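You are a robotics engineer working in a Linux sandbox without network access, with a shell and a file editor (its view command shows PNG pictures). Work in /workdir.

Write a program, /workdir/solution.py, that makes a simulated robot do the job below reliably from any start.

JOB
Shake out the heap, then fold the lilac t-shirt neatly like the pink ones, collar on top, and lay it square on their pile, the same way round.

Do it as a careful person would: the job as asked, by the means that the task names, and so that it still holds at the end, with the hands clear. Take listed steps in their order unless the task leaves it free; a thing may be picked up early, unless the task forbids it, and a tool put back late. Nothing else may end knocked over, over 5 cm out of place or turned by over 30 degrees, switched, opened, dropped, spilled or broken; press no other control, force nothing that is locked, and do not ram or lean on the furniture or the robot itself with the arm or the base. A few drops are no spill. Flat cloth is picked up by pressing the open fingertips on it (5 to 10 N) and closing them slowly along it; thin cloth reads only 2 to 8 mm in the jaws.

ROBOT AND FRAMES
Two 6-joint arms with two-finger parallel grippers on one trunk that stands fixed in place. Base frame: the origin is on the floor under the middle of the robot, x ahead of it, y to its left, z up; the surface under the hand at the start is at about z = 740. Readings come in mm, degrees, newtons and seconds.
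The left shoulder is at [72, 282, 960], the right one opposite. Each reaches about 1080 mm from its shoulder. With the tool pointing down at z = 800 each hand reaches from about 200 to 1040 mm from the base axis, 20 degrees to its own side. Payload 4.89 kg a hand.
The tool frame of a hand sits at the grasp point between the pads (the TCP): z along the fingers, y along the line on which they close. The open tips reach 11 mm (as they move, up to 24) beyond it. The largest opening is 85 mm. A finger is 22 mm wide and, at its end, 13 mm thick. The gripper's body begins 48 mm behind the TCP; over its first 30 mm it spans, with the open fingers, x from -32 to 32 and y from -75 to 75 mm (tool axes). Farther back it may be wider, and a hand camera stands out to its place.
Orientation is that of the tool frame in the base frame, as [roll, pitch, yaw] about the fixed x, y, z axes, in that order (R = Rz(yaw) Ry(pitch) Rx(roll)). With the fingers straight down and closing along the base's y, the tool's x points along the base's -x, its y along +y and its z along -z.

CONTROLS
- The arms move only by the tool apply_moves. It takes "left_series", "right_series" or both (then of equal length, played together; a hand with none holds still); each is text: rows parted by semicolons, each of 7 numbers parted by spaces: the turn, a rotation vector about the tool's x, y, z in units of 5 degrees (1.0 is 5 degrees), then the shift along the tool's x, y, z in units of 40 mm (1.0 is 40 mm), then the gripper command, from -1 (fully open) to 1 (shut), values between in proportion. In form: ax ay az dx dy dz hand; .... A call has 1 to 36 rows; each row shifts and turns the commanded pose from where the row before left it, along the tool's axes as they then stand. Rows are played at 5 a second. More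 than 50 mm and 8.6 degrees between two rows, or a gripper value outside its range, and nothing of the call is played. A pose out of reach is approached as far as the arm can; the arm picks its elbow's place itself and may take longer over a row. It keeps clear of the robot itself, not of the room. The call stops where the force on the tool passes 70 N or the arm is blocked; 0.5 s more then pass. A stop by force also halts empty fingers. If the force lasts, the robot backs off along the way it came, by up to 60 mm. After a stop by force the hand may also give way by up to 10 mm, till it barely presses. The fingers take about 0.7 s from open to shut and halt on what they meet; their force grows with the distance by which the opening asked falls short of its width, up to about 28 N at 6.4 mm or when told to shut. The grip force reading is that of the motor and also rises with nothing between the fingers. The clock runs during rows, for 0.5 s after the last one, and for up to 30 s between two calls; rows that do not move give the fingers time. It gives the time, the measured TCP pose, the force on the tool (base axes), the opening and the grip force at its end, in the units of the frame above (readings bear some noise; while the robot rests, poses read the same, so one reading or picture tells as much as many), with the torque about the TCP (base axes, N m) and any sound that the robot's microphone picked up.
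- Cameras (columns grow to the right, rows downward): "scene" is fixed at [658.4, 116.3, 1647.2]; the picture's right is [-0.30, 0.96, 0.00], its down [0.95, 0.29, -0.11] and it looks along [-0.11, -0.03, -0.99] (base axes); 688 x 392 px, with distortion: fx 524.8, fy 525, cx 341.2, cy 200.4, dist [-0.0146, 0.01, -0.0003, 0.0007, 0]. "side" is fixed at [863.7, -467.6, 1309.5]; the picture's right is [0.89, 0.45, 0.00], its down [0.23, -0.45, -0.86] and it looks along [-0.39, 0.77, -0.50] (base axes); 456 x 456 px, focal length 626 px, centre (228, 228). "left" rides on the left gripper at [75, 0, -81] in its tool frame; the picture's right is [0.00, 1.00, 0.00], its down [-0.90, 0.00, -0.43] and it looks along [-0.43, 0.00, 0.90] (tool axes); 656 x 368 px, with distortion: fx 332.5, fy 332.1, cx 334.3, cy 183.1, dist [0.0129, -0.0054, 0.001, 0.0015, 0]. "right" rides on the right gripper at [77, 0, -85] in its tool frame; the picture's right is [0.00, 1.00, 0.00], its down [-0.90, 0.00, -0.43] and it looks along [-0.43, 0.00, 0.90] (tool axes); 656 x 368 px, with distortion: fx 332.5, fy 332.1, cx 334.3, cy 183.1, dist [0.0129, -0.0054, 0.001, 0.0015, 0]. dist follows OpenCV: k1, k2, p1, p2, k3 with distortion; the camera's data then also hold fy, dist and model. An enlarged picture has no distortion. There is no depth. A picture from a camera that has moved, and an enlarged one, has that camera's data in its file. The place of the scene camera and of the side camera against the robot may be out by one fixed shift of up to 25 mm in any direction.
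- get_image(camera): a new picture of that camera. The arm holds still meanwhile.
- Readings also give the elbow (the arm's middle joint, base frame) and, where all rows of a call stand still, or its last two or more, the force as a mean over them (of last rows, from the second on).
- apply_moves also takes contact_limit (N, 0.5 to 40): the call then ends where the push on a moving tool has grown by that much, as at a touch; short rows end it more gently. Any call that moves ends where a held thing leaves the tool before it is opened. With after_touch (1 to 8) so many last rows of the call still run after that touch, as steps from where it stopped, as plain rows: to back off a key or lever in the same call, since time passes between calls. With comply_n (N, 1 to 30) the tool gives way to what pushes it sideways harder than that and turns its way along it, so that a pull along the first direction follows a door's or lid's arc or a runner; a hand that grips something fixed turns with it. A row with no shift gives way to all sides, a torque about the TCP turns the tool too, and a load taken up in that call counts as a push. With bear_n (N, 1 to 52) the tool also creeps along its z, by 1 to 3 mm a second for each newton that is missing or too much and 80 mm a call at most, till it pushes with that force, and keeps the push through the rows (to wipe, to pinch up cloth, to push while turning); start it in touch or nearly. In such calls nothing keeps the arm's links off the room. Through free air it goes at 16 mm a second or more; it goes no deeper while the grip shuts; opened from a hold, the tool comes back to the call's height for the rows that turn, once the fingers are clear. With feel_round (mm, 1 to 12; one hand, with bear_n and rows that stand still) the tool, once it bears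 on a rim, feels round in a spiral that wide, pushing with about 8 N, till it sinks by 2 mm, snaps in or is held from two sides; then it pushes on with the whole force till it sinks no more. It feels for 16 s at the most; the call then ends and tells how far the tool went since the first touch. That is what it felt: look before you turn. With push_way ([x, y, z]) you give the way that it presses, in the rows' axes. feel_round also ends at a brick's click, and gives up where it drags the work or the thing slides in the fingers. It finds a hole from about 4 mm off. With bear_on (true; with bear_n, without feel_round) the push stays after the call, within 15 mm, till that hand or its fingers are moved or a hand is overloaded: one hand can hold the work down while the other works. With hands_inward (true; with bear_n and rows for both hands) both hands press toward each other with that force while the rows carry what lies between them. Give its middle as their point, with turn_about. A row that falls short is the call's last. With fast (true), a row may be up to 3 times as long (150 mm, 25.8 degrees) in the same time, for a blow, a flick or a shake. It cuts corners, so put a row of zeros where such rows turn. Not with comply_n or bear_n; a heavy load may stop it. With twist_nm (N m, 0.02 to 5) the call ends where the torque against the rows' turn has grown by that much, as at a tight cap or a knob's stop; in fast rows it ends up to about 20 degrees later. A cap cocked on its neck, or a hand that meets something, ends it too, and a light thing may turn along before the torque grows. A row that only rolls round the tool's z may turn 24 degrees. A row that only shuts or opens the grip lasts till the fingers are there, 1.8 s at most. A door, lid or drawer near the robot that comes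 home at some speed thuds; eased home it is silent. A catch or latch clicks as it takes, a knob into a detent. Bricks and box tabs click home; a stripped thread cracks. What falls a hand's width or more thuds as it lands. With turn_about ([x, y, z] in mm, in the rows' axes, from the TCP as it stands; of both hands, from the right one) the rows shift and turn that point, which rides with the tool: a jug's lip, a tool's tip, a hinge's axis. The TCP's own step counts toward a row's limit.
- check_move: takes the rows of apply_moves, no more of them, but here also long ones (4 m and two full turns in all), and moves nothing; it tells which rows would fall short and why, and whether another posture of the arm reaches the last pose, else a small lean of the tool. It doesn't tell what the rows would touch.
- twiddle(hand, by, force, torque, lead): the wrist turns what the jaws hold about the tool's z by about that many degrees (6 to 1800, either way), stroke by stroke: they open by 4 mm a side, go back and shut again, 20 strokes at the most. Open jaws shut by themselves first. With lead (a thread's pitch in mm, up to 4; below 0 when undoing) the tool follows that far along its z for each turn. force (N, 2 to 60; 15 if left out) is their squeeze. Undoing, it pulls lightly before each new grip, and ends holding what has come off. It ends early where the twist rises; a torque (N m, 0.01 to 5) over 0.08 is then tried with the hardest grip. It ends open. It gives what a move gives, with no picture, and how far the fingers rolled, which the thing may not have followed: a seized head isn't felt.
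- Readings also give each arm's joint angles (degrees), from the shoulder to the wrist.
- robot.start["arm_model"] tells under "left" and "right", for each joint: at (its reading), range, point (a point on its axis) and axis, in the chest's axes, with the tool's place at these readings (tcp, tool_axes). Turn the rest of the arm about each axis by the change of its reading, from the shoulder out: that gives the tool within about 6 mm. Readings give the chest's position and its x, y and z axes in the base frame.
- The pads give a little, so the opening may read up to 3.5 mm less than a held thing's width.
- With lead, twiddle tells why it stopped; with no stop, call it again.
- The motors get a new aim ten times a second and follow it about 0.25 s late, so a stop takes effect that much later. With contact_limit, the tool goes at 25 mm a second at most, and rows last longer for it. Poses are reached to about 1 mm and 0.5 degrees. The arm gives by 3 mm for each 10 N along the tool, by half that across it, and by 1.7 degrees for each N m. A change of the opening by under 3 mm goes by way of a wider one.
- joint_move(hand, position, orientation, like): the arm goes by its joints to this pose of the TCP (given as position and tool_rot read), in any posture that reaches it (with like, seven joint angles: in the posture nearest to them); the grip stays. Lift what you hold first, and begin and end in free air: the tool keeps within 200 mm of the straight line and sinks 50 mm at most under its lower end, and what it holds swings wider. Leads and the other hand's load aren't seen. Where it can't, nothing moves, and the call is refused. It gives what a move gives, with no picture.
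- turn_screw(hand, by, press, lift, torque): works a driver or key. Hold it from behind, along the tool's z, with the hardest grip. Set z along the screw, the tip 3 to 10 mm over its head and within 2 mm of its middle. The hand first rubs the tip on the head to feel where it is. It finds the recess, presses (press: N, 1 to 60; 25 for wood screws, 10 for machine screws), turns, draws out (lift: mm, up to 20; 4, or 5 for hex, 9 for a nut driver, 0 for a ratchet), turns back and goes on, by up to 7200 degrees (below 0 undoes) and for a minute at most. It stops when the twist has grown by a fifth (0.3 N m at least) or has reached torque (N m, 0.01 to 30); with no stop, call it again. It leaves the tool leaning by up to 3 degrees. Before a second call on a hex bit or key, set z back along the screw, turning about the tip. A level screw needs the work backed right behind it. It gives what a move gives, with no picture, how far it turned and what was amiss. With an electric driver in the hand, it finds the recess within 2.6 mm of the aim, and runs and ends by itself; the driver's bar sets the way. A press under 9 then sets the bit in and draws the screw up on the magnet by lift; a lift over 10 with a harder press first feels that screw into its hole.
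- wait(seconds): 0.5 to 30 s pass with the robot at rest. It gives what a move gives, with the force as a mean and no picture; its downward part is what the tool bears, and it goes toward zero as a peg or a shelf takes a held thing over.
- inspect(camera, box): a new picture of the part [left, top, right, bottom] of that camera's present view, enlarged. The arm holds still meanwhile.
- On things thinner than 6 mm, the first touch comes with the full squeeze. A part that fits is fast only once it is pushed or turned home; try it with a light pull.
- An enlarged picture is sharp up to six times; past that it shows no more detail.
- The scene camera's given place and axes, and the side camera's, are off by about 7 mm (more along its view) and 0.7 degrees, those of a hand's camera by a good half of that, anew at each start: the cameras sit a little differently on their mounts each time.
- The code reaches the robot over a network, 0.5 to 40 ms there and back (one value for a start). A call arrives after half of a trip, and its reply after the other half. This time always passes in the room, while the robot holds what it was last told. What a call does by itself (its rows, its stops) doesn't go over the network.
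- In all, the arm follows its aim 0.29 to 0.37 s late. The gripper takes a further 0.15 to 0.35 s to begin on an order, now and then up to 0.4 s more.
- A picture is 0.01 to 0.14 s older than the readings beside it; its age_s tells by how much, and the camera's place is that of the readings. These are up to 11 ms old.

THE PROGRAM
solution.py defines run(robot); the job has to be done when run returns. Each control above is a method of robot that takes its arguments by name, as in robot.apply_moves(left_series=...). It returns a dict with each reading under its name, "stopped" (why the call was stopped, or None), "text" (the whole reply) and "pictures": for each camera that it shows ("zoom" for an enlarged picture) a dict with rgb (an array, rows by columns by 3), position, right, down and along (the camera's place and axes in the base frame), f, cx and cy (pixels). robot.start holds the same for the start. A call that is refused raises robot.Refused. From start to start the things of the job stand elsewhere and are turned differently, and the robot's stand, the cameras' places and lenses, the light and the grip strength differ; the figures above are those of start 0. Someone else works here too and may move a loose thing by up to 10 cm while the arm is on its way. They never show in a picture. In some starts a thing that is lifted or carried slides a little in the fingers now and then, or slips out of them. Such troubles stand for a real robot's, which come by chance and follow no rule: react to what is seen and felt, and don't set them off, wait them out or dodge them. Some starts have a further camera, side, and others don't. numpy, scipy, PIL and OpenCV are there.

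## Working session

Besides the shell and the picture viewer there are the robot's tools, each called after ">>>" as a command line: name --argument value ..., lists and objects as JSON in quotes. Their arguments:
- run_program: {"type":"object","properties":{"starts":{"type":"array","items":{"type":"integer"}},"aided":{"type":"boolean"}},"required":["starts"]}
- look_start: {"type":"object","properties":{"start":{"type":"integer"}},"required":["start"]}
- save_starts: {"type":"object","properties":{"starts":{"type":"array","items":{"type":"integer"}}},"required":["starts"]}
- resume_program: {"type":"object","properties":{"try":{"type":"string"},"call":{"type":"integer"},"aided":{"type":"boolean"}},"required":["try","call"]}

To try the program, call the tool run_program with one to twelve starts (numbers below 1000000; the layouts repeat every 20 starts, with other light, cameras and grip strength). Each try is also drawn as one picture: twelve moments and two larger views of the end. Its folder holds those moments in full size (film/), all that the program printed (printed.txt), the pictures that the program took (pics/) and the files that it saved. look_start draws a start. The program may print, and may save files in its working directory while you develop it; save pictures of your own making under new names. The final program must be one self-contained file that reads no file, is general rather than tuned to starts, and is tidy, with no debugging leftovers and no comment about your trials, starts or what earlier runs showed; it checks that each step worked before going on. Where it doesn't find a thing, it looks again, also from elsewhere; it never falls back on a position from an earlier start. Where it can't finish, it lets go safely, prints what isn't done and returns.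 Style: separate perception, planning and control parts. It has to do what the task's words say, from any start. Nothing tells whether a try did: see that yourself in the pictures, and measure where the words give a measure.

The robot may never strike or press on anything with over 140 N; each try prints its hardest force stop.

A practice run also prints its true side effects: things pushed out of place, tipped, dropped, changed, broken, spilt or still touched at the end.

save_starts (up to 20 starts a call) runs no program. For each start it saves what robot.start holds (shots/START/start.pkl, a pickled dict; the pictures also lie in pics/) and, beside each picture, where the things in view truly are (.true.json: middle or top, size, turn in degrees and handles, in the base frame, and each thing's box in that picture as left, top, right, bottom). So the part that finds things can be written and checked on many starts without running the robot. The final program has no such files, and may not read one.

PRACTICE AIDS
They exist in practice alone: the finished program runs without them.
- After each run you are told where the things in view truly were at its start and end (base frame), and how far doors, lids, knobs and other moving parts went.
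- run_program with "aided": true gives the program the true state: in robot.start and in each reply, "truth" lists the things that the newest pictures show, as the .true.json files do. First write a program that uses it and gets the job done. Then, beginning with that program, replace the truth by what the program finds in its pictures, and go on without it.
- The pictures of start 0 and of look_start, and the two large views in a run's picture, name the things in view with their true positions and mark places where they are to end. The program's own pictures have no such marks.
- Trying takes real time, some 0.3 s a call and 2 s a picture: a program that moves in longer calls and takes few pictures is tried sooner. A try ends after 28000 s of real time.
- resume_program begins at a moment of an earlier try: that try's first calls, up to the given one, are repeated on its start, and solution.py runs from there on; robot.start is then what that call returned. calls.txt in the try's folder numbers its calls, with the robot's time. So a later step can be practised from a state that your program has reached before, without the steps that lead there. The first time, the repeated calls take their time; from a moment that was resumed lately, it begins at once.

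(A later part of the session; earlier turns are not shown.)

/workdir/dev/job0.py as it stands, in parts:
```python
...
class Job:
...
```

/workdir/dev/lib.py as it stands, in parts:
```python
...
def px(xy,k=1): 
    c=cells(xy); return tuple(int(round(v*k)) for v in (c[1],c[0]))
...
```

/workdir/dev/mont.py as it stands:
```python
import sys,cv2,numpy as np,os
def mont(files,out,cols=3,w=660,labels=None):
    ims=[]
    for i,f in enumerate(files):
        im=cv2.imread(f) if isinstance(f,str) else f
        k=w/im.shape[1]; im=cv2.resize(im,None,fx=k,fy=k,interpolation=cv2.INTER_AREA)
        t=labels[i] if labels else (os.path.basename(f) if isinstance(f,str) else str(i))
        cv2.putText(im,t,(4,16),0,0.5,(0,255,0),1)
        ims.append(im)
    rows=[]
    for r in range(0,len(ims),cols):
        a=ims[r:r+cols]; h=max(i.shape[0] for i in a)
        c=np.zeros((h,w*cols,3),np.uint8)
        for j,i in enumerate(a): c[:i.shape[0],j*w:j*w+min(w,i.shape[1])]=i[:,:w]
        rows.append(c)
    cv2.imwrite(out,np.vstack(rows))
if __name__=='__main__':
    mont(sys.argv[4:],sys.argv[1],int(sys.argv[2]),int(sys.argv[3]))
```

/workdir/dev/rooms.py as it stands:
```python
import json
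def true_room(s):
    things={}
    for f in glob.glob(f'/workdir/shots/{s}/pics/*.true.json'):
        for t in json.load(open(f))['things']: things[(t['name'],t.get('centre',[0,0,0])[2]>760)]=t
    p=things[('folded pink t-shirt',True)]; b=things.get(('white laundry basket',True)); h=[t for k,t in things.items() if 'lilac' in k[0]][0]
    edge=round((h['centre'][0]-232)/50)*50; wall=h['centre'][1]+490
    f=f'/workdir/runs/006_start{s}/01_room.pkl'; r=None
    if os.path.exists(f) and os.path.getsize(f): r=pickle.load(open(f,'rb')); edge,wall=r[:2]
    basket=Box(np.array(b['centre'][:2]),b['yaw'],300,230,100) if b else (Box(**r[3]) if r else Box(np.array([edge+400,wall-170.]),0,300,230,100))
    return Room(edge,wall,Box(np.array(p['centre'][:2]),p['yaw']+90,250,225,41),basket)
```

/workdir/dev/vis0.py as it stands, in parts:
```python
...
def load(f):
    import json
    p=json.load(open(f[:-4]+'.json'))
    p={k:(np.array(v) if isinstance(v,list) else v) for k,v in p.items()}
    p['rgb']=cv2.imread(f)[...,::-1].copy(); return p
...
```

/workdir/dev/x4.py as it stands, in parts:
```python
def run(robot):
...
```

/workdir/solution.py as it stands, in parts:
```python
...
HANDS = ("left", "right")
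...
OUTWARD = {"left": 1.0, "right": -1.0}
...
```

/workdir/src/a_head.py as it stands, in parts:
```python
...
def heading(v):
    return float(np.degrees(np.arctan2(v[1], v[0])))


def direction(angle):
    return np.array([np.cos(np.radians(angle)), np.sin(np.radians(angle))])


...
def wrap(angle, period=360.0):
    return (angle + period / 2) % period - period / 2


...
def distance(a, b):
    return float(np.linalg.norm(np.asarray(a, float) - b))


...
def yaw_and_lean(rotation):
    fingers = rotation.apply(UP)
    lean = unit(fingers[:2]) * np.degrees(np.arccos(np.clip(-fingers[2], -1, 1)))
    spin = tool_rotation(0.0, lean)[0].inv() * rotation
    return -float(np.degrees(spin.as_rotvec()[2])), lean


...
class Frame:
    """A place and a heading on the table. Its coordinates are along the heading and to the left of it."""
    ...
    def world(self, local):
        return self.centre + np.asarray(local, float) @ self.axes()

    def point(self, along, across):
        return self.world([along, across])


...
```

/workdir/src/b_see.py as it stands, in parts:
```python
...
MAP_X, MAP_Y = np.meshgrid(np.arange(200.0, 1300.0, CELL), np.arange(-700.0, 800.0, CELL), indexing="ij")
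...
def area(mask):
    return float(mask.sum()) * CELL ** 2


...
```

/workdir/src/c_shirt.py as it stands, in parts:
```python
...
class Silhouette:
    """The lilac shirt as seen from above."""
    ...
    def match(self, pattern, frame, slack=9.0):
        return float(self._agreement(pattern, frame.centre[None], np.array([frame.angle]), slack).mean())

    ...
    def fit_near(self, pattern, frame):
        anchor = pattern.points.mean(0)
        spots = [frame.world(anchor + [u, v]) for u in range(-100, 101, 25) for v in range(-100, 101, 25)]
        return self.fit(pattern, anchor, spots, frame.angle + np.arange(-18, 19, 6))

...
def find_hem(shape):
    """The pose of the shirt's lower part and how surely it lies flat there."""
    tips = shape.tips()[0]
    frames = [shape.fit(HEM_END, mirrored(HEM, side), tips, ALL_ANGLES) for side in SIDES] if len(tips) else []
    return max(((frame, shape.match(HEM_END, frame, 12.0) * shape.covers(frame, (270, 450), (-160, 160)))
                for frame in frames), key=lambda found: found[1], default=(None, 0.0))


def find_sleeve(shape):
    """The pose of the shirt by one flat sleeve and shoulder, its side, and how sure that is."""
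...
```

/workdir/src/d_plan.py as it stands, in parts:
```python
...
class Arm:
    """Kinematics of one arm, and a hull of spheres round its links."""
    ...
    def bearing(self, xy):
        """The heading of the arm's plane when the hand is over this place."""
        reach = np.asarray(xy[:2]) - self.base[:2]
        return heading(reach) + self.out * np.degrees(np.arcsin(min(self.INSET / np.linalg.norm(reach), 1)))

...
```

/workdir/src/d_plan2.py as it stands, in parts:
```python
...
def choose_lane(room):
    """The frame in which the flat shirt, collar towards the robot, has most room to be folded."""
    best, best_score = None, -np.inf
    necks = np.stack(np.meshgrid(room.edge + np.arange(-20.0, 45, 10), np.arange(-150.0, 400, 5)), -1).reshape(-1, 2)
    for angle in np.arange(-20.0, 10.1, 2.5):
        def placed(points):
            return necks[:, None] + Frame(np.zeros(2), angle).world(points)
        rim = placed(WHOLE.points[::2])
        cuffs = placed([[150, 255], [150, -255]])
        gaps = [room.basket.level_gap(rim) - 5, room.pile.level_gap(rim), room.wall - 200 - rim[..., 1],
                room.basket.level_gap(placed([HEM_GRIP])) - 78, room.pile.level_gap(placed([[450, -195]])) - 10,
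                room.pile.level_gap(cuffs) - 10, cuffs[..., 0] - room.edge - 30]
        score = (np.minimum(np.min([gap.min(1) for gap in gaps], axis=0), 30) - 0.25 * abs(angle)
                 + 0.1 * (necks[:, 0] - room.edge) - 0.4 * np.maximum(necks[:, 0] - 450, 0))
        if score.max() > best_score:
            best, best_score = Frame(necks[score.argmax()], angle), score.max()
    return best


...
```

```bash
cd /workdir; cat > dev/mock.py <<'E'
exec(open('dev/lib.py').read()); exec(open('dev/rooms.py').read())
import time,traceback,copy
class Fake:
    class Refused(Exception): pass
    def __init__(s,n):
        s.start=pickle.load(open(f'shots/{n}/start.pkl','rb')); s.r={k:v for k,v in s.start.items() if k!='pictures'}; s.t=0
        s.arms={h:Arm(h,s.start) for h in HANDS}; s.yaw={h:0. for h in HANDS}
    def check_move(s,**k): return {'text':'every row is in reach'}
    def apply_moves(s,left_series=None,right_series=None,fast=False,**k):
        r=dict(s.r)
        for h,ser in (('left',left_series),('right',right_series)):
            if not ser: continue
            p=np.array(r[h+'_position'],float); R=Rotation.from_euler('xyz',r[h+'_tool_rot'],degrees=True)
            rows=[np.array(x.split(),float) for x in ser.split(';')]; assert len(rows)<=36
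            for v in rows:
                m=3 if fast else 1
                assert np.linalg.norm(v[:3])*5<=8.6*m and np.linalg.norm(v[3:6])*40<=50*m,(v,fast)
                p=p+R.apply(v[3:6]*40); R=R*Rotation.from_rotvec(np.radians(v[:3]*5))
                s.yaw[h]+=wrap(yaw_and_lean(R)[0]-s.yaw[h])
            if 'bear_n' in k: p=p+R.apply([0,0,5])
            r[h+'_position']=p; r[h+'_tool_rot']=R.as_euler('xyz',degrees=True); r[h+'_opening']=max((1-v[6])*42.5,2.5)
            j=list(r[h+'_joint angles']); j[6]=OUTWARD[h]*(s.yaw[h]-s.arms[h].bearing(p)); r[h+'_joint angles']=j
        s.t+=0.5+0.2*len(rows)+(2 if 'bear_n' in k else 0)+(1 if len(rows)==1 else 0); r['stopped']=None; s.r=r; return r
class FV:
    def __init__(s,poly,flower=None):
        s.im=np.zeros(MAP_X.shape+(3,),np.float32)+[180,150,105]; s.im=s.im.astype(np.float32)
        cv2.fillPoly(s.im,[np.array([px(p) for p in poly])],(150,125,190))
        if flower is not None: cv2.circle(s.im,px(flower),24,(220,220,215),-1)
    def from_above(s,h): return s.im,np.ones(MAP_X.shape,bool)
def full(half): half=np.array(half,float); return np.vstack([half,half[::-1]*[1,-1]])
FLAT=[NAPE,NECK,SHOULDER,CUFF_TOP,CUFF_LOW,ARMPIT,HEM]; FOLD=[NAPE,NECK,(19,104),(465,104)]
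def trial(n,seed):
    rng=np.random.default_rng(seed); rb=Fake(n); J=Job(rb); room=true_room(n); J.room.__dict__.update(room.__dict__); J.lane=choose_lane(room)
    J.survey=lambda:None; J.hands.look=lambda side:None
    st={'last':None,'two':0,'up':rng.random()<0.5}; logs=[]; worst={}
    def wrapm(name):
        f=getattr(J,name)
        def g(*a,**k):
            st['cur']=name
            try: out=f(*a,**k)
            except Trouble as e:
                fr=traceback.extract_tb(e.__traceback__); logs.append(f'FAIL {name}: '+' < '.join(x.line[:48] for x in fr[1:3])); st['fail']=1; out=None
                J.hands.asked={h:45. for h in HANDS}
                if name in('hang_by_one','hang_by_two','lay_by_hem','lay_crosswise'): raise SystemError
            st['last']=name; st[name]=st.get(name,0)+1; return out
        setattr(J,name,g)
    for m in ('hang_by_one','hang_by_two','lay_by_hem','lay_crosswise','fold_side','fold_in_half','place'): wrapm(m)
    ov=J.overview
    def overview(h=6):
        try: ov(h)
        except AttributeError: pass
        L=J.lane; last=st['last']; g=J.let_go_at; fl=None
        jit=Frame(L.centre+rng.uniform(-8,8,2),L.angle+rng.uniform(-2,2)) if 'jit' not in st else st['jit']
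        if last is None: poly=[np.array([room.edge+230,room.wall-490])+direction(a)*rng.uniform(80,135) for a in range(0,360,30)]
        elif last=='hang_by_one':
            top=np.array([room.edge+250,L.point(250,-50)[1]]); F=Frame(g['left'],heading(top-g['left'])); D=distance(top,g['left'])
            poly=F.world([(-15,-12),(-15,12),(D-120,110),(D,rng.uniform(-80,80)),(D-100,-110)])
        elif last=='hang_by_two' and st['hang_by_two']==1:
            P=np.array([(420,350),(475,365),(515,315),(560,275),(613,260),(678,177),(745,51),(652,-2),(626,22),(500,-115),(430,-135),(445,100)],float)-[430,110]
            poly=P*[1,rng.choice([-1,1])]+(g['left']+g['right'])/2
        elif last=='hang_by_two':
            F=Frame((g['left']+g['right'])/2-[117,0],L.angle*rng.uniform(0,1)); poly=F.world(full([(110,240),(190,208),ARMPIT,HEM])); fl=F.point(170,0) if st['up'] and rng.random()<0.5 else None
        elif last=='lay_crosswise':
            F=Frame((g['left']+g['right'])/2+[0,450],-90); poly=F.world(full([(200,174),HEM])); st['up']=False
        elif last=='lay_by_hem':
            poly=jit.world(full(FLAT)); fl=jit.point(170,0) if st['up'] else None
            if not st['up']: st['jit']=jit
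        elif last=='fold_side': poly=jit.world(np.vstack([FOLD,np.array(FLAT if st['fold_side']==1 else FOLD,float)[::-1]*[1,-1]]))
        else: poly=jit.world(full([(5,104),(238,104)]))
        return Silhouette([FV(poly,fl)])
    J.overview=overview
    t=time.time()
    try: J.run()
    except SystemError: pass
    except Trouble as e: logs.append('TROUBLE '+str(e)+traceback.format_exc()[-400:])
    print(n,'e%d lane %d,%d,%.0f'%(room.edge,J.lane.centre[0]-room.edge,J.lane.centre[1],J.lane.angle),'t=%.0f cpu %.0f'%(rb.t,time.time()-t),'X' if 'lay_crosswise' in st else '',*logs,flush=True)
if __name__=='__main__':
    for n in map(int,sys.argv[2:]): trial(n,n+100*int(sys.argv[1]))
E
cat > dev/mockall.sh <<'E'
cd /workdir; export OMP_NUM_THREADS=1 OPENBLAS_NUM_THREADS=1
python3 dev/mock.py ${1:-0} 0 1 2 3 4 5 6 7 8 9 > tmp/o1 2>&1 & python3 dev/mock.py ${1:-0} 10 11 12 13 14 15 16 17 18 19 > tmp/o2 2>&1; wait; cat tmp/o1 tmp/o2 | cut -c1-330
E
time sh dev/mockall.sh
```

```text
0 e501 lane -20,125,-15 t=240 cpu 8  TROUBLE the shirt could not be spread flatTraceback (most recent call last):
  File "/workdir/dev/mock.py", line 73, in trial
    try: J.run()
         ~~~~~^^
  File "/workdir/src/f_job.py", line 292, in run
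    shape, frame = self.spread()
                   ~~~~~~~~~~~^^
  File "/workdir/src/f_job.py", line 166, in spread
    raise Trouble("the shirt could not be spread flat")
Trouble: the shirt could not be spread flat

1 e399 lane 40,200,-15 t=152 cpu 7 
2 e397 lane -10,90,-8 t=249 cpu 9  TROUBLE the shirt could not be spread flatTraceback (most recent call last):
  File "/workdir/dev/mock.py", line 73, in trial
    try: J.run()
         ~~~~~^^
  File "/workdir/src/f_job.py", line 292, in run
    shape, frame = self.spread()
                   ~~~~~~~~~~~^^
  File "/workdir/src/f_job.py", line 166, in spread
    raise Trouble("the shirt could not be spread flat")
Trouble: the shirt could not be spread flat

3 e350 lane 40,180,-18 t=236 cpu 8  TROUBLE the shirt could not be spread flatTraceback (most recent call last):
  File "/workdir/dev/mock.py", line 73, in trial
    try: J.run()
         ~~~~~^^
  File "/workdir/src/f_job.py", line 292, in run
    shape, frame = self.spread()
                   ~~~~~~~~~~~^^
  File "/workdir/src/f_job.py", line 166, in spread
    raise Trouble("the shirt could not be spread flat")
Trouble: the shirt could not be spread flat

4 e450 lane 0,185,-20 t=244 cpu 9  TROUBLE the shirt could not be spread flatTraceback (most recent call last):
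  File "/workdir/dev/mock.py", line 73, in trial
    try: J.run()
         ~~~~~^^
  File "/workdir/src/f_job.py", line 292, in run
    shape, frame = self.spread()
                   ~~~~~~~~~~~^^
  File "/workdir/src/f_job.py", line 166, in spread
    raise Trouble("the shirt could not be spread flat")
Trouble: the shirt could not be spread flat

5 e400 lane 20,65,-8 t=149 cpu 7 
6 e450 lane 0,90,-5 t=243 cpu 8  TROUBLE the shirt could not be spread flatTraceback (most recent call last):
  File "/workdir/dev/mock.py", line 73, in trial
    try: J.run()
         ~~~~~^^
  File "/workdir/src/f_job.py", line 292, in run
    shape, frame = self.spread()
                   ~~~~~~~~~~~^^
  File "/workdir/src/f_job.py", line 166, in spread
    raise Trouble("the shirt could not be spread flat")
Trouble: the shirt could not be spread flat

7 e451 lane 0,150,-5 t=147 cpu 8 
8 e500 lane -20,95,-2 t=162 cpu 7 X
9 e350 lane 20,190,-12 t=149 cpu 7 
10 e497 lane -20,90,-5 t=148 cpu 6 
11 e293 lane 10,-150,-8 t=76 cpu 5  FAIL lay_crosswise: poses, _ = self.take([dict(zip(HANDS, grips))],  < poses, grips = self.planner.choose_grips(choices
12 e400 lane -20,85,-10 t=185 cpu 9 X
13 e396 lane 30,110,-10 t=240 cpu 8  TROUBLE the shirt could not be spread flatTraceback (most recent call last):
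  File "/workdir/dev/mock.py", line 73, in trial
    try: J.run()
         ~~~~~^^
  File "/workdir/src/f_job.py", line 292, in run
    shape, frame = self.spread()
                   ~~~~~~~~~~~^^
  File "/workdir/src/f_job.py", line 166, in spread
    raise Trouble("the shirt could not be spread flat")
Trouble: the shirt could not be spread flat

14 e352 lane 30,170,-10 t=148 cpu 7 
15 e500 lane -20,95,-8 t=249 cpu 8  TROUBLE the shirt could not be spread flatTraceback (most recent call last):
  File "/workdir/dev/mock.py", line 73, in trial
    try: J.run()
         ~~~~~^^
  File "/workdir/src/f_job.py", line 292, in run
    shape, frame = self.spread()
                   ~~~~~~~~~~~^^
  File "/workdir/src/f_job.py", line 166, in spread
    raise Trouble("the shirt could not be spread flat")
Trouble: the shirt could not be spread flat

16 e447 lane -10,170,-15 t=243 cpu 9  TROUBLE the shirt could not be spread flatTraceback (most recent call last):
  File "/workdir/dev/mock.py", line 73, in trial
    try: J.run()
         ~~~~~^^
  File "/workdir/src/f_job.py", line 292, in run
    shape, frame = self.spread()
                   ~~~~~~~~~~~^^
  File "/workdir/src/f_job.py", line 166, in spread
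    raise Trouble("the shirt could not be spread flat")
Trouble: the shirt could not be spread flat

17 e399 lane 10,135,-18 t=240 cpu 8  TROUBLE the shirt could not be spread flatTraceback (most recent call last):
  File "/workdir/dev/mock.py", line 73, in trial
    try: J.run()
         ~~~~~^^
  File "/workdir/src/f_job.py", line 292, in run
    shape, frame = self.spread()
                   ~~~~~~~~~~~^^
  File "/workdir/src/f_job.py", line 166, in spread
    raise Trouble("the shirt could not be spread flat")
Trouble: the shirt could not be spread flat

18 e400 lane 40,155,-10 t=237 cpu 9  TROUBLE the shirt could not be spread flatTraceback (most recent call last):
  File "/workdir/dev/mock.py", line 73, in trial
    try: J.run()
         ~~~~~^^
  File "/workdir/src/f_job.py", line 292, in run
    shape, frame = self.spread()
                   ~~~~~~~~~~~^^
  File "/workdir/src/f_job.py", line 166, in spread
    raise Trouble("the shirt could not be spread flat")
Trouble: the shirt could not be spread flat

19 e450 lane 0,-150,-18 t=71 cpu 5  FAIL lay_crosswise: poses, _ = self.take([dict(zip(HANDS, grips))],  < poses, grips = self.planner.choose_grips(choices
real	1m20.008s
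user	2m30.507s
sys	0m3.909s
```

```bash
cd /workdir; python3 - <<'E'
p='src/d_plan2.py'; s=open(p).read()
s=s.replace('''    necks = np.stack(np.meshgrid(room.edge + np.arange(-20.0, 45, 10), np.arange(-150.0, 400, 5)), -1).reshape(-1, 2)
''','''    necks = np.stack(np.meshgrid(room.edge + np.arange(-20.0, 45, 10),
                                 room.pile.centre[1] + np.arange(250.0, 650, 5)), -1).reshape(-1, 2)
''')
open(p,'w').write(s)
E
cat > tmp/d1.py <<'E'
__name__='x'; exec(open('dev/mock.py').read())
imp=Job.improve
def improve(s,shape,last):
    f=shape.fit_near(WHOLE,s.lane); print(last,area(shape.flower),shape.match(WHOLE,f,14),[shape.match(SLEEVES[k],f,25) for k in SIDES],find_hem(shape)[1],find_sleeve(shape)[2]); return imp(s,shape,last)
Job.improve=improve; Job.MAX_ROUNDS=7
trial(0,0)
E
python3 tmp/d1.py | cut -c1-200 | head -9
```

```text
None 0.0 0.16747295996803038 [0.00011731433413065565, 4.240659974874278e-05] 0.22117312234814968 0.3476424701168024
one 0.0 0.11388078017027103 [0.3452318778293337, 9.336964854920397e-05] 0.4596359528788154 0.4589118312724515
one 0.0 0.11410618264292555 [0.3452318778293337, 9.392089235634166e-05] 0.49175110137604716 0.4908080935495272
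one 0.0 0.13905565606049114 [0.34522253223456195, 6.725347820583433e-05] 0.5389995154779752 0.4268706836908774
one 0.0 0.11387044381204318 [0.3452318778293337, 9.336964854920397e-05] 0.45799473600894186 0.46402037899973525
one 0.0 0.11384777014590933 [0.3452318778293337, 9.336964854920397e-05] 0.4759334752350384 0.6758100930154868
one 0.0 0.11385512156292585 [0.3452318778293337, 9.336964854920397e-05] 0.4498533444854796 0.46789465419716436
0 e501 lane -20,125,-15 t=106 cpu 7  TROUBLE the shirt could not be spread flatTraceback (most recent call last):
  File "<string>", line 73, in trial
```

```bash
cd /workdir; ls -la . src dev runs; wc -l src/*.py; cat build.sh
```

```text
.:
total 84
drwxr-xr-x  9 agent agent  4096 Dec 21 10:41 .
drwxr-xr-x 22 root  root   4096 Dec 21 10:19 ..
-rwxr-xr-x  1 agent agent   172 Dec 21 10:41 build.sh
drwxr-xr-x  2 agent agent  4096 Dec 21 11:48 dev
drwxr-xr-x  2 agent agent  4096 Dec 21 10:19 pics
drwxr-xr-x 49 agent agent  4096 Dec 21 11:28 runs
drwxr-xr-x 22 agent agent  4096 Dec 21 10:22 shots
-rw-r--r--  1 agent agent 38169 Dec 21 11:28 solution.py
drwxr-xr-x  2 agent agent  4096 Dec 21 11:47 src
drwxr-xr-x  3 agent agent  4096 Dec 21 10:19 start0
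drwxr-xr-x  2 agent agent  4096 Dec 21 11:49 tmp

dev:
total 88
drwxr-xr-x 2 agent agent 4096 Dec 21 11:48 .
drwxr-xr-x 9 agent agent 4096 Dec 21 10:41 ..
-rw-r--r-- 1 agent agent 2909 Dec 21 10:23 base0.py
-rw-r--r-- 1 agent agent 1613 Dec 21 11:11 debug.py
-rw-r--r-- 1 agent agent  806 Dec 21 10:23 e1.py
-rw-r--r-- 1 agent agent 1355 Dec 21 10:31 e2.py
-rw-r--r-- 1 agent agent 5587 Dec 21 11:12 job0.py
-rw-r--r-- 1 agent agent 1166 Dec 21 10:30 kin0.py
-rw-r--r-- 1 agent agent 2562 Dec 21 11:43 lib.py
-rw-r--r-- 1 agent agent  553 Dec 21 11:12 mkroom.py
-rw-r--r-- 1 agent agent 5216 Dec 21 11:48 mock.py
-rw-r--r-- 1 agent agent  236 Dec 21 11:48 mockall.sh
-rw-r--r-- 1 agent agent  805 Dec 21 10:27 mont.py
-rw-r--r-- 1 agent agent  804 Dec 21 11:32 rooms.py
-rw-r--r-- 1 agent agent 1928 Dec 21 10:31 vis0.py
-rw-r--r-- 1 agent agent  586 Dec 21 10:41 x1.py
-rw-r--r-- 1 agent agent 6890 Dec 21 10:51 x2.py
-rw-r--r-- 1 agent agent 1059 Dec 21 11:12 x3.py
-rw-r--r-- 1 agent agent 1316 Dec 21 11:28 x4.py

runs:
total 196
drwxr-xr-x 49 agent agent 4096 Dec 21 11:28 .
drwxr-xr-x  9 agent agent 4096 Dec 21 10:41 ..
drwxr-xr-x  4 agent agent 4096 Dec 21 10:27 002_start0
drwxr-xr-x  4 agent agent 4096 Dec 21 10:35 003_start0
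drwxr-xr-x  4 agent agent 4096 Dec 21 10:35 003_start1
drwxr-xr-x  4 agent agent 4096 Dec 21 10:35 003_start3
drwxr-xr-x  4 agent agent 4096 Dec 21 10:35 003_start4
drwxr-xr-x  4 agent agent 4096 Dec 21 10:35 003_start6
drwxr-xr-x  4 agent agent 4096 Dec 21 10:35 003_start9
drwxr-xr-x  4 agent agent 4096 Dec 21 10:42 004_start0
drwxr-xr-x  4 agent agent 4096 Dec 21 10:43 004_start1
drwxr-xr-x  4 agent agent 4096 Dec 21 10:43 004_start10
drwxr-xr-x  4 agent agent 4096 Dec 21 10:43 004_start11
drwxr-xr-x  4 agent agent 4096 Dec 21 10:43 004_start13
drwxr-xr-x  4 agent agent 4096 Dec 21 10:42 004_start14
drwxr-xr-x  4 agent agent 4096 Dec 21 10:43 004_start16
drwxr-xr-x  4 agent agent 4096 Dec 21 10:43 004_start17
drwxr-xr-x  4 agent agent 4096 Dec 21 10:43 004_start2
drwxr-xr-x  4 agent agent 4096 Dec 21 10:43 004_start4
drwxr-xr-x  4 agent agent 4096 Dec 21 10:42 004_start7
drwxr-xr-x  4 agent agent 4096 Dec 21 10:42 004_start9
drwxr-xr-x  4 agent agent 4096 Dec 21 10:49 005_start0
drwxr-xr-x  4 agent agent 4096 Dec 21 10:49 005_start1
drwxr-xr-x  4 agent agent 4096 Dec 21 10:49 005_start10
drwxr-xr-x  4 agent agent 4096 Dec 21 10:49 005_start11
drwxr-xr-x  4 agent agent 4096 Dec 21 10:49 005_start13
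drwxr-xr-x  4 agent agent 4096 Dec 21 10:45 005_start14
drwxr-xr-x  4 agent agent 4096 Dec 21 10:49 005_start16
drwxr-xr-x  4 agent agent 4096 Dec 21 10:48 005_start17
drwxr-xr-x  4 agent agent 4096 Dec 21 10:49 005_start2
drwxr-xr-x  4 agent agent 4096 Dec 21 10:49 005_start4
drwxr-xr-x  4 agent agent 4096 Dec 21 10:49 005_start7
drwxr-xr-x  4 agent agent 4096 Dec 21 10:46 005_start9
drwxr-xr-x  4 agent agent 4096 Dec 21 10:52 006_start0
drwxr-xr-x  4 agent agent 4096 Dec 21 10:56 006_start1
drwxr-xr-x  4 agent agent 4096 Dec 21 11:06 006_start10
drwxr-xr-x  4 agent agent 4096 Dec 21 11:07 006_start11
drwxr-xr-x  4 agent agent 4096 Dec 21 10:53 006_start13
drwxr-xr-x  4 agent agent 4096 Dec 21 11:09 006_start14
drwxr-xr-x  4 agent agent 4096 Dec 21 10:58 006_start16
drwxr-xr-x  4 agent agent 4096 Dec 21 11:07 006_start17
drwxr-xr-x  4 agent agent 4096 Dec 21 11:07 006_start2
drwxr-xr-x  4 agent agent 4096 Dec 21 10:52 006_start4
drwxr-xr-x  4 agent agent 4096 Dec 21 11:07 006_start7
drwxr-xr-x  4 agent agent 4096 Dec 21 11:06 006_start9
drwxr-xr-x  4 agent agent 4096 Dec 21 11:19 007_start7
drwxr-xr-x  4 agent agent 4096 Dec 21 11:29 008_start0
drwxr-xr-x  4 agent agent 4096 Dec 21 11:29 008_start1
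drwxr-xr-x  4 agent agent 4096 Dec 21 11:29 008_start2

src:
total 80
drwxr-xr-x 2 agent agent  4096 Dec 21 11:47 .
drwxr-xr-x 9 agent agent  4096 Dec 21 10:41 ..
-rw-r--r-- 1 agent agent  4092 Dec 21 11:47 a_head.py
-rw-r--r-- 1 agent agent  8238 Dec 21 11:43 b_see.py
-rw-r--r-- 1 agent agent  7585 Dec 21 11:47 c_shirt.py
-rw-r--r-- 1 agent agent 13206 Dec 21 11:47 d_plan.py
-rw-r--r-- 1 agent agent  6265 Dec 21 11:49 d_plan2.py
-rw-r--r-- 1 agent agent  7403 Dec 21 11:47 e_control.py
-rw-r--r-- 1 agent agent 14450 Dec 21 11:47 f_job.py
  137 src/a_head.py
  197 src/b_see.py
  147 src/c_shirt.py
  244 src/d_plan.py
  128 src/d_plan2.py
  151 src/e_control.py
  307 src/f_job.py
 1311 total
#!/bin/sh
# usage: build.sh [dev files...]
cd /workdir; cat src/*.py "$@" > solution.py; python3 -c "import ast;ast.parse(open('solution.py').read())" && wc -l solution.py
```

```bash
cd /workdir; cat src/a_head.py src/b_see.py
```

```text
"""Shake out the lilac t-shirt, fold it like the pink ones and lay it on their pile.

Lengths are in mm and angles in degrees, in the robot's base frame.
Parts: geometry, perception, planning, control, and the job itself.
"""
import itertools
import re
from dataclasses import dataclass, field, replace

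import cv2
import numpy as np
from scipy import ndimage
from scipy.spatial.transform import Rotation

HANDS = ("left", "right")
OTHER = {"left": "right", "right": "left"}
OUTWARD = {"left": 1.0, "right": -1.0}
UP = np.array([0.0, 0.0, 1.0])
TABLE_Z = 740.0
FULL_OPENING = 85.0
TIP = 24.0


class Trouble(Exception):
    """A step did not work; the job may look again and go on."""


class Unreachable(Trouble):
    """No way was found for the arms; nothing has moved."""


# --------------------------------------------------------------------------
# Geometry
# --------------------------------------------------------------------------

def unit(v):
    v = np.asarray(v, float)
    return v / max(np.linalg.norm(v), 1e-9)


def heading(v):
    return float(np.degrees(np.arctan2(v[1], v[0])))


def direction(angle):
    return np.array([np.cos(np.radians(angle)), np.sin(np.radians(angle))])


def left_of(v):
    return np.array([-v[1], v[0]])


def wrap(angle, period=360.0):
    return (angle + period / 2) % period - period / 2


def at(xy, height):
    """The point at this height over the table."""
    return np.array([xy[0], xy[1], TABLE_Z + height])


def distance(a, b):
    return float(np.linalg.norm(np.asarray(a, float) - b))


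def tool_rotation(yaw, lean):
    """Fingers down, turned by yaw, then leaning by the level vector lean (degrees)."""
    yaw, lean = np.atleast_1d(yaw), np.atleast_2d(lean)
    tilt = np.radians(np.c_[lean[:, 1], -lean[:, 0], np.zeros(len(lean))])
    spin = np.radians(np.c_[np.zeros((len(yaw), 2)), yaw])
    return Rotation.from_rotvec(tilt) * Rotation.from_rotvec(spin) * Rotation.from_rotvec([0, np.pi, 0])


def yaw_and_lean(rotation):
    fingers = rotation.apply(UP)
    lean = unit(fingers[:2]) * np.degrees(np.arccos(np.clip(-fingers[2], -1, 1)))
    spin = tool_rotation(0.0, lean)[0].inv() * rotation
    return -float(np.degrees(spin.as_rotvec()[2])), lean


@dataclass
class Frame:
    """A place and a heading on the table. Its coordinates are along the heading and to the left of it."""
    centre: np.ndarray
    angle: float

    def axes(self):
        along = direction(self.angle)
        return np.array([along, left_of(along)])

    def local(self, xy):
        return (np.asarray(xy, float)[..., :2] - self.centre) @ self.axes().T

    def world(self, local):
        return self.centre + np.asarray(local, float) @ self.axes()

    def point(self, along, across):
        return self.world([along, across])


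@dataclass
class Box(Frame):
    """An upright box on the table; its length runs along the angle."""
    length: float
    width: float
    height: float

    def level_gap(self, xy):
        out = np.abs(self.local(xy)) - [self.length / 2, self.width / 2]
        return np.linalg.norm(np.maximum(out, 0), axis=-1) + np.minimum(out.max(-1), 0)

    def gap(self, points):
        side, above = self.level_gap(points), points[..., 2] - TABLE_Z - self.height
        return np.hypot(np.maximum(side, 0), np.maximum(above, 0)) + np.minimum(np.maximum(side, above), 0)


@dataclass
class Room:
    """The table's near edge, the wall on its left, and what stands on it."""
    edge: float = 300.0
    wall: float = 580.0
    pile: Box = None
    basket: Box = None

    def boxes(self):
        return [box for box in (self.pile, self.basket) if box is not None]

    def free(self, xy):
        """How far these places on the table are from anything in the way."""
        xy = np.asarray(xy, float)
        gaps = [xy[..., 0] - self.edge, self.wall - xy[..., 1]]
        return np.min(gaps + [box.level_gap(xy) for box in self.boxes()], axis=0)

    def surface(self, xy):
        """The height of what cloth lies on at this place."""
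        return self.pile.height if self.pile.level_gap(xy) < 20 else 0.0


# --------------------------------------------------------------------------
# Perception: pictures seen from above
# --------------------------------------------------------------------------

CELL = 2.0
MAP_X, MAP_Y = np.meshgrid(np.arange(200.0, 1300.0, CELL), np.arange(-700.0, 800.0, CELL), indexing="ij")
MAP_ORIGIN = np.array([MAP_X[0, 0], MAP_Y[0, 0]])
MAP_XY = np.stack([MAP_X, MAP_Y], -1)
WOOD = np.array([1.22, 1.0, 0.72])


def cells(xy):
    return (np.asarray(xy, float) - MAP_ORIGIN) / CELL


def places(mask):
    return np.argwhere(mask) * CELL + MAP_ORIGIN


def sample(image, xy, order=1):
    rows, columns = np.moveaxis(cells(xy), -1, 0)
    return ndimage.map_coordinates(image, [rows, columns], order=order, mode="nearest")


def disc(radius):
    size = 2 * int(round(radius / CELL)) + 1
    return cv2.getStructuringElement(cv2.MORPH_ELLIPSE, (size, size))


def morph(mask, operation, radius):
    return cv2.morphologyEx(mask.astype(np.uint8), operation, disc(radius)) > 0


def largest(mask):
    count, labels, stats, _ = cv2.connectedComponentsWithStats(mask.astype(np.uint8))
    return labels == 1 + np.argmax(stats[1:, cv2.CC_STAT_AREA]) if count > 1 else np.zeros_like(mask, bool)


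def area(mask):
    return float(mask.sum()) * CELL ** 2


def project(picture, points):
    rays = points - picture["position"]
    depth = np.maximum(rays @ picture["along"], 1.0)
    x, y = rays @ picture["right"] / depth, rays @ picture["down"] / depth
    if picture.get("dist") is not None:
        k1, k2, p1, p2, k3 = picture["dist"]
        r2 = np.minimum(x * x + y * y, 3.0)
        gain = 1 + r2 * (k1 + r2 * (k2 + r2 * k3))
        x, y = x * gain + 2 * p1 * x * y + p2 * (r2 + 2 * x * x), y * gain + p1 * (r2 + 2 * y * y) + 2 * p2 * x * y
    return picture["cx"] + picture["f"] * x, picture["cy"] + picture.get("fy", picture["f"]) * y


def finger_mask(picture, reading, side):
    """The pixels of a hand camera's picture that its own fingers may hide."""
    frame = Rotation.from_euler("xyz", reading[side + "_tool_rot"], degrees=True)
    half = reading[side + "_opening"] / 2
    mask = np.zeros(picture["rgb"].shape[:2], np.uint8)
    tip = TIP - 13 * (half / 42.5) ** 3
    for sign in (1, -1):
        for low, high, thick, wide in ((-32, tip + 4, 18, 15), (-60, tip - 42, 40, 24)):
            corners = [[x, sign * y, z] for x in (-wide, wide) for y in (half - 4, half + thick) for z in (low, high)]
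            pixels = np.stack(project(picture, frame.apply(corners) + reading[side + "_position"]), -1)
            cv2.fillConvexPoly(mask, cv2.convexHull(np.clip(pixels, -3000, 3000).astype(np.int32)), 1)
    near = cv2.dilate(mask, np.ones((41, 41), np.uint8)) > 0
    dark = cv2.dilate((near & (picture["rgb"].max(-1) < 45)).astype(np.uint8), np.ones((9, 9), np.uint8))
    return (cv2.dilate(mask, np.ones((9, 9), np.uint8)) | dark) > 0


@dataclass
class View:
    """A picture with the pixels that the robot's own fingers hide, and its colour balance."""
    picture: dict
    hidden: np.ndarray
    balance: np.ndarray = field(default_factory=lambda: np.ones(3))

    def from_above(self, height):
        """Colours on the level at this height over the table, and where they are seen."""
        points = np.dstack([MAP_XY, np.full(MAP_X.shape, TABLE_Z + height)])
        u, v = (a.astype(np.float32) for a in project(self.picture, points))
        colours = cv2.remap(self.picture["rgb"], u, v, cv2.INTER_LINEAR).astype(np.float32)
        clear = np.pad(~self.hidden[2:-2, 2:-2], 2).astype(np.uint8)
        return colours * self.balance.astype(np.float32), cv2.remap(clear, u, v, cv2.INTER_NEAREST) > 0


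def tints(colours):
    """Red and blue against green, as logarithms, and the brightness."""
    smooth = cv2.GaussianBlur(colours, (0, 0), 0.8) + 4
    return np.log(smooth[..., 0] / smooth[..., 1]), np.log(smooth[..., 2] / smooth[..., 1]), smooth.mean(-1)


def colour_balance(view):
    """Gains that give the table top, the commonest bright warm colour, a set tint."""
    colours, seen = replace(view, balance=np.ones(3)).from_above(0)
    red, blue, light = tints(colours)
    top = seen & (MAP_X > 520) & (MAP_X < 1000) & (MAP_Y < 560) & (red - blue > 0.12) & (blue < -0.05) & (light > 50)
    if top.sum() < 2000:
        return np.ones(3)
    return WOOD / np.exp([np.median(red[top]), 0, np.median(blue[top])])


def is_lilac(colours):
    red, blue, light = tints(colours)
    return (blue > 0.10) & (blue - red > -0.04) & (red > 0.0) & (light > 14)


def is_pink(colours):
    red, blue, light = tints(colours)
    return (red > 0.22) & (blue > -0.08) & (red - blue > 0.12) & (light > 35)


def is_grey(colours):
    red, blue, light = tints(colours)
    return (blue > -0.2) & (blue < 0.06) & (red < 0.17) & (red > -0.08) & (light > 45)


def agreed(views, height, test):
    """Where every view that sees the place finds the test true, and where any view sees."""
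    yes, known = np.ones(MAP_X.shape, bool), np.zeros(MAP_X.shape, bool)
    for view in views:
        colours, seen = view.from_above(height)
        yes &= test(colours) | ~seen
        known |= seen
    return yes & known, known


# --------------------------------------------------------------------------
# Perception: the room
# --------------------------------------------------------------------------

def strongest_step(views, measure, region, axis):
    """The map line, within a region, across which a measure rises most in every view that sees it."""
    rises = []
    for view in views:
        colours, seen = view.from_above(0)
        values = np.where(seen & region, measure(colours), np.nan)
        steps = sum(np.roll(values, -k, axis) - np.roll(values, k, axis) for k in (2, 4, 6)) / 3
        enough = np.isfinite(steps).sum(1 - axis) > 40
        rise = np.full(len(enough), np.inf)
        rise[enough] = np.nanmedian(np.compress(enough, steps, axis), 1 - axis)
        rises.append(rise)
    rise = np.nan_to_num(np.min(rises, axis=0), posinf=0.0)
    rise = ndimage.uniform_filter1d(rise, 3)
    return MAP_ORIGIN[axis] + CELL * rise.argmax(), float(rise.max())


def find_edge(views):
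    """Lines on the floor shift between views from different places; the table's edge does not."""
    place, step = strongest_step(views, lambda c: np.log(tints(c)[2]), (MAP_X < 640) & (np.abs(MAP_Y) < 550), 0)
    return place if step > 0.05 else None


def find_wall(views, edge):
    strip = (MAP_X > edge + 15) & (MAP_X < edge + 200) & (MAP_Y > 450)
    place, step = strongest_step(views, lambda c: tints(c)[1] - 0.3 * np.log(tints(c)[2]), strip, 1)
    return place if step > 0.06 else None


def bounding_box(mask, height):
    centre, (length, width), angle = cv2.minAreaRect(places(mask).astype(np.float32))
    return Box(np.array(centre), angle, length, width, height)


def find_basket(views, room):
    height = 100.0
    grey, _ = agreed(views, height, is_grey)
    on_table = (MAP_X > room.edge + 60) & (MAP_X < room.edge + 760) & (MAP_Y < room.wall - 12)
    blob = largest(morph(morph(grey & on_table, cv2.MORPH_CLOSE, 6), cv2.MORPH_OPEN, 30))
    return bounding_box(blob, height) if area(blob) > 15000 else None


def find_pile(views):
    """The top pink shirt; its angle points from the print to the collar."""
    height = 39.0
    pink, known = agreed(views, height, is_pink)
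    pink = largest(morph(pink, cv2.MORPH_OPEN, 6))
    if area(pink) < 25000:
        return None
    whole = ndimage.binary_fill_holes(morph(pink, cv2.MORPH_CLOSE, 20))
    flower = largest(morph(whole & ~pink, cv2.MORPH_OPEN, 10))
    if area(flower) < 2000 or (morph(whole, cv2.MORPH_DILATE, 4) & ~known).sum() > 40:
        return None
    points = places(whole)
    centre = points.mean(0)
    rough = heading(centre - places(flower).mean(0))
    angles = rough + np.arange(-30, 30.1, 0.5)

    def extent(angle):
        local = Frame(centre, angle).local(points[::3])
        return np.percentile(local, [2, 98], axis=0)
    angle = min(angles, key=lambda a: np.prod(np.diff(extent(a), axis=0)))
    low, high = extent(angle)
    length, width = (high - low) / 0.95
    return Box(Frame(centre, angle).point(*(low + high) / 2), float(wrap(angle)), length, width, height + 2)
```

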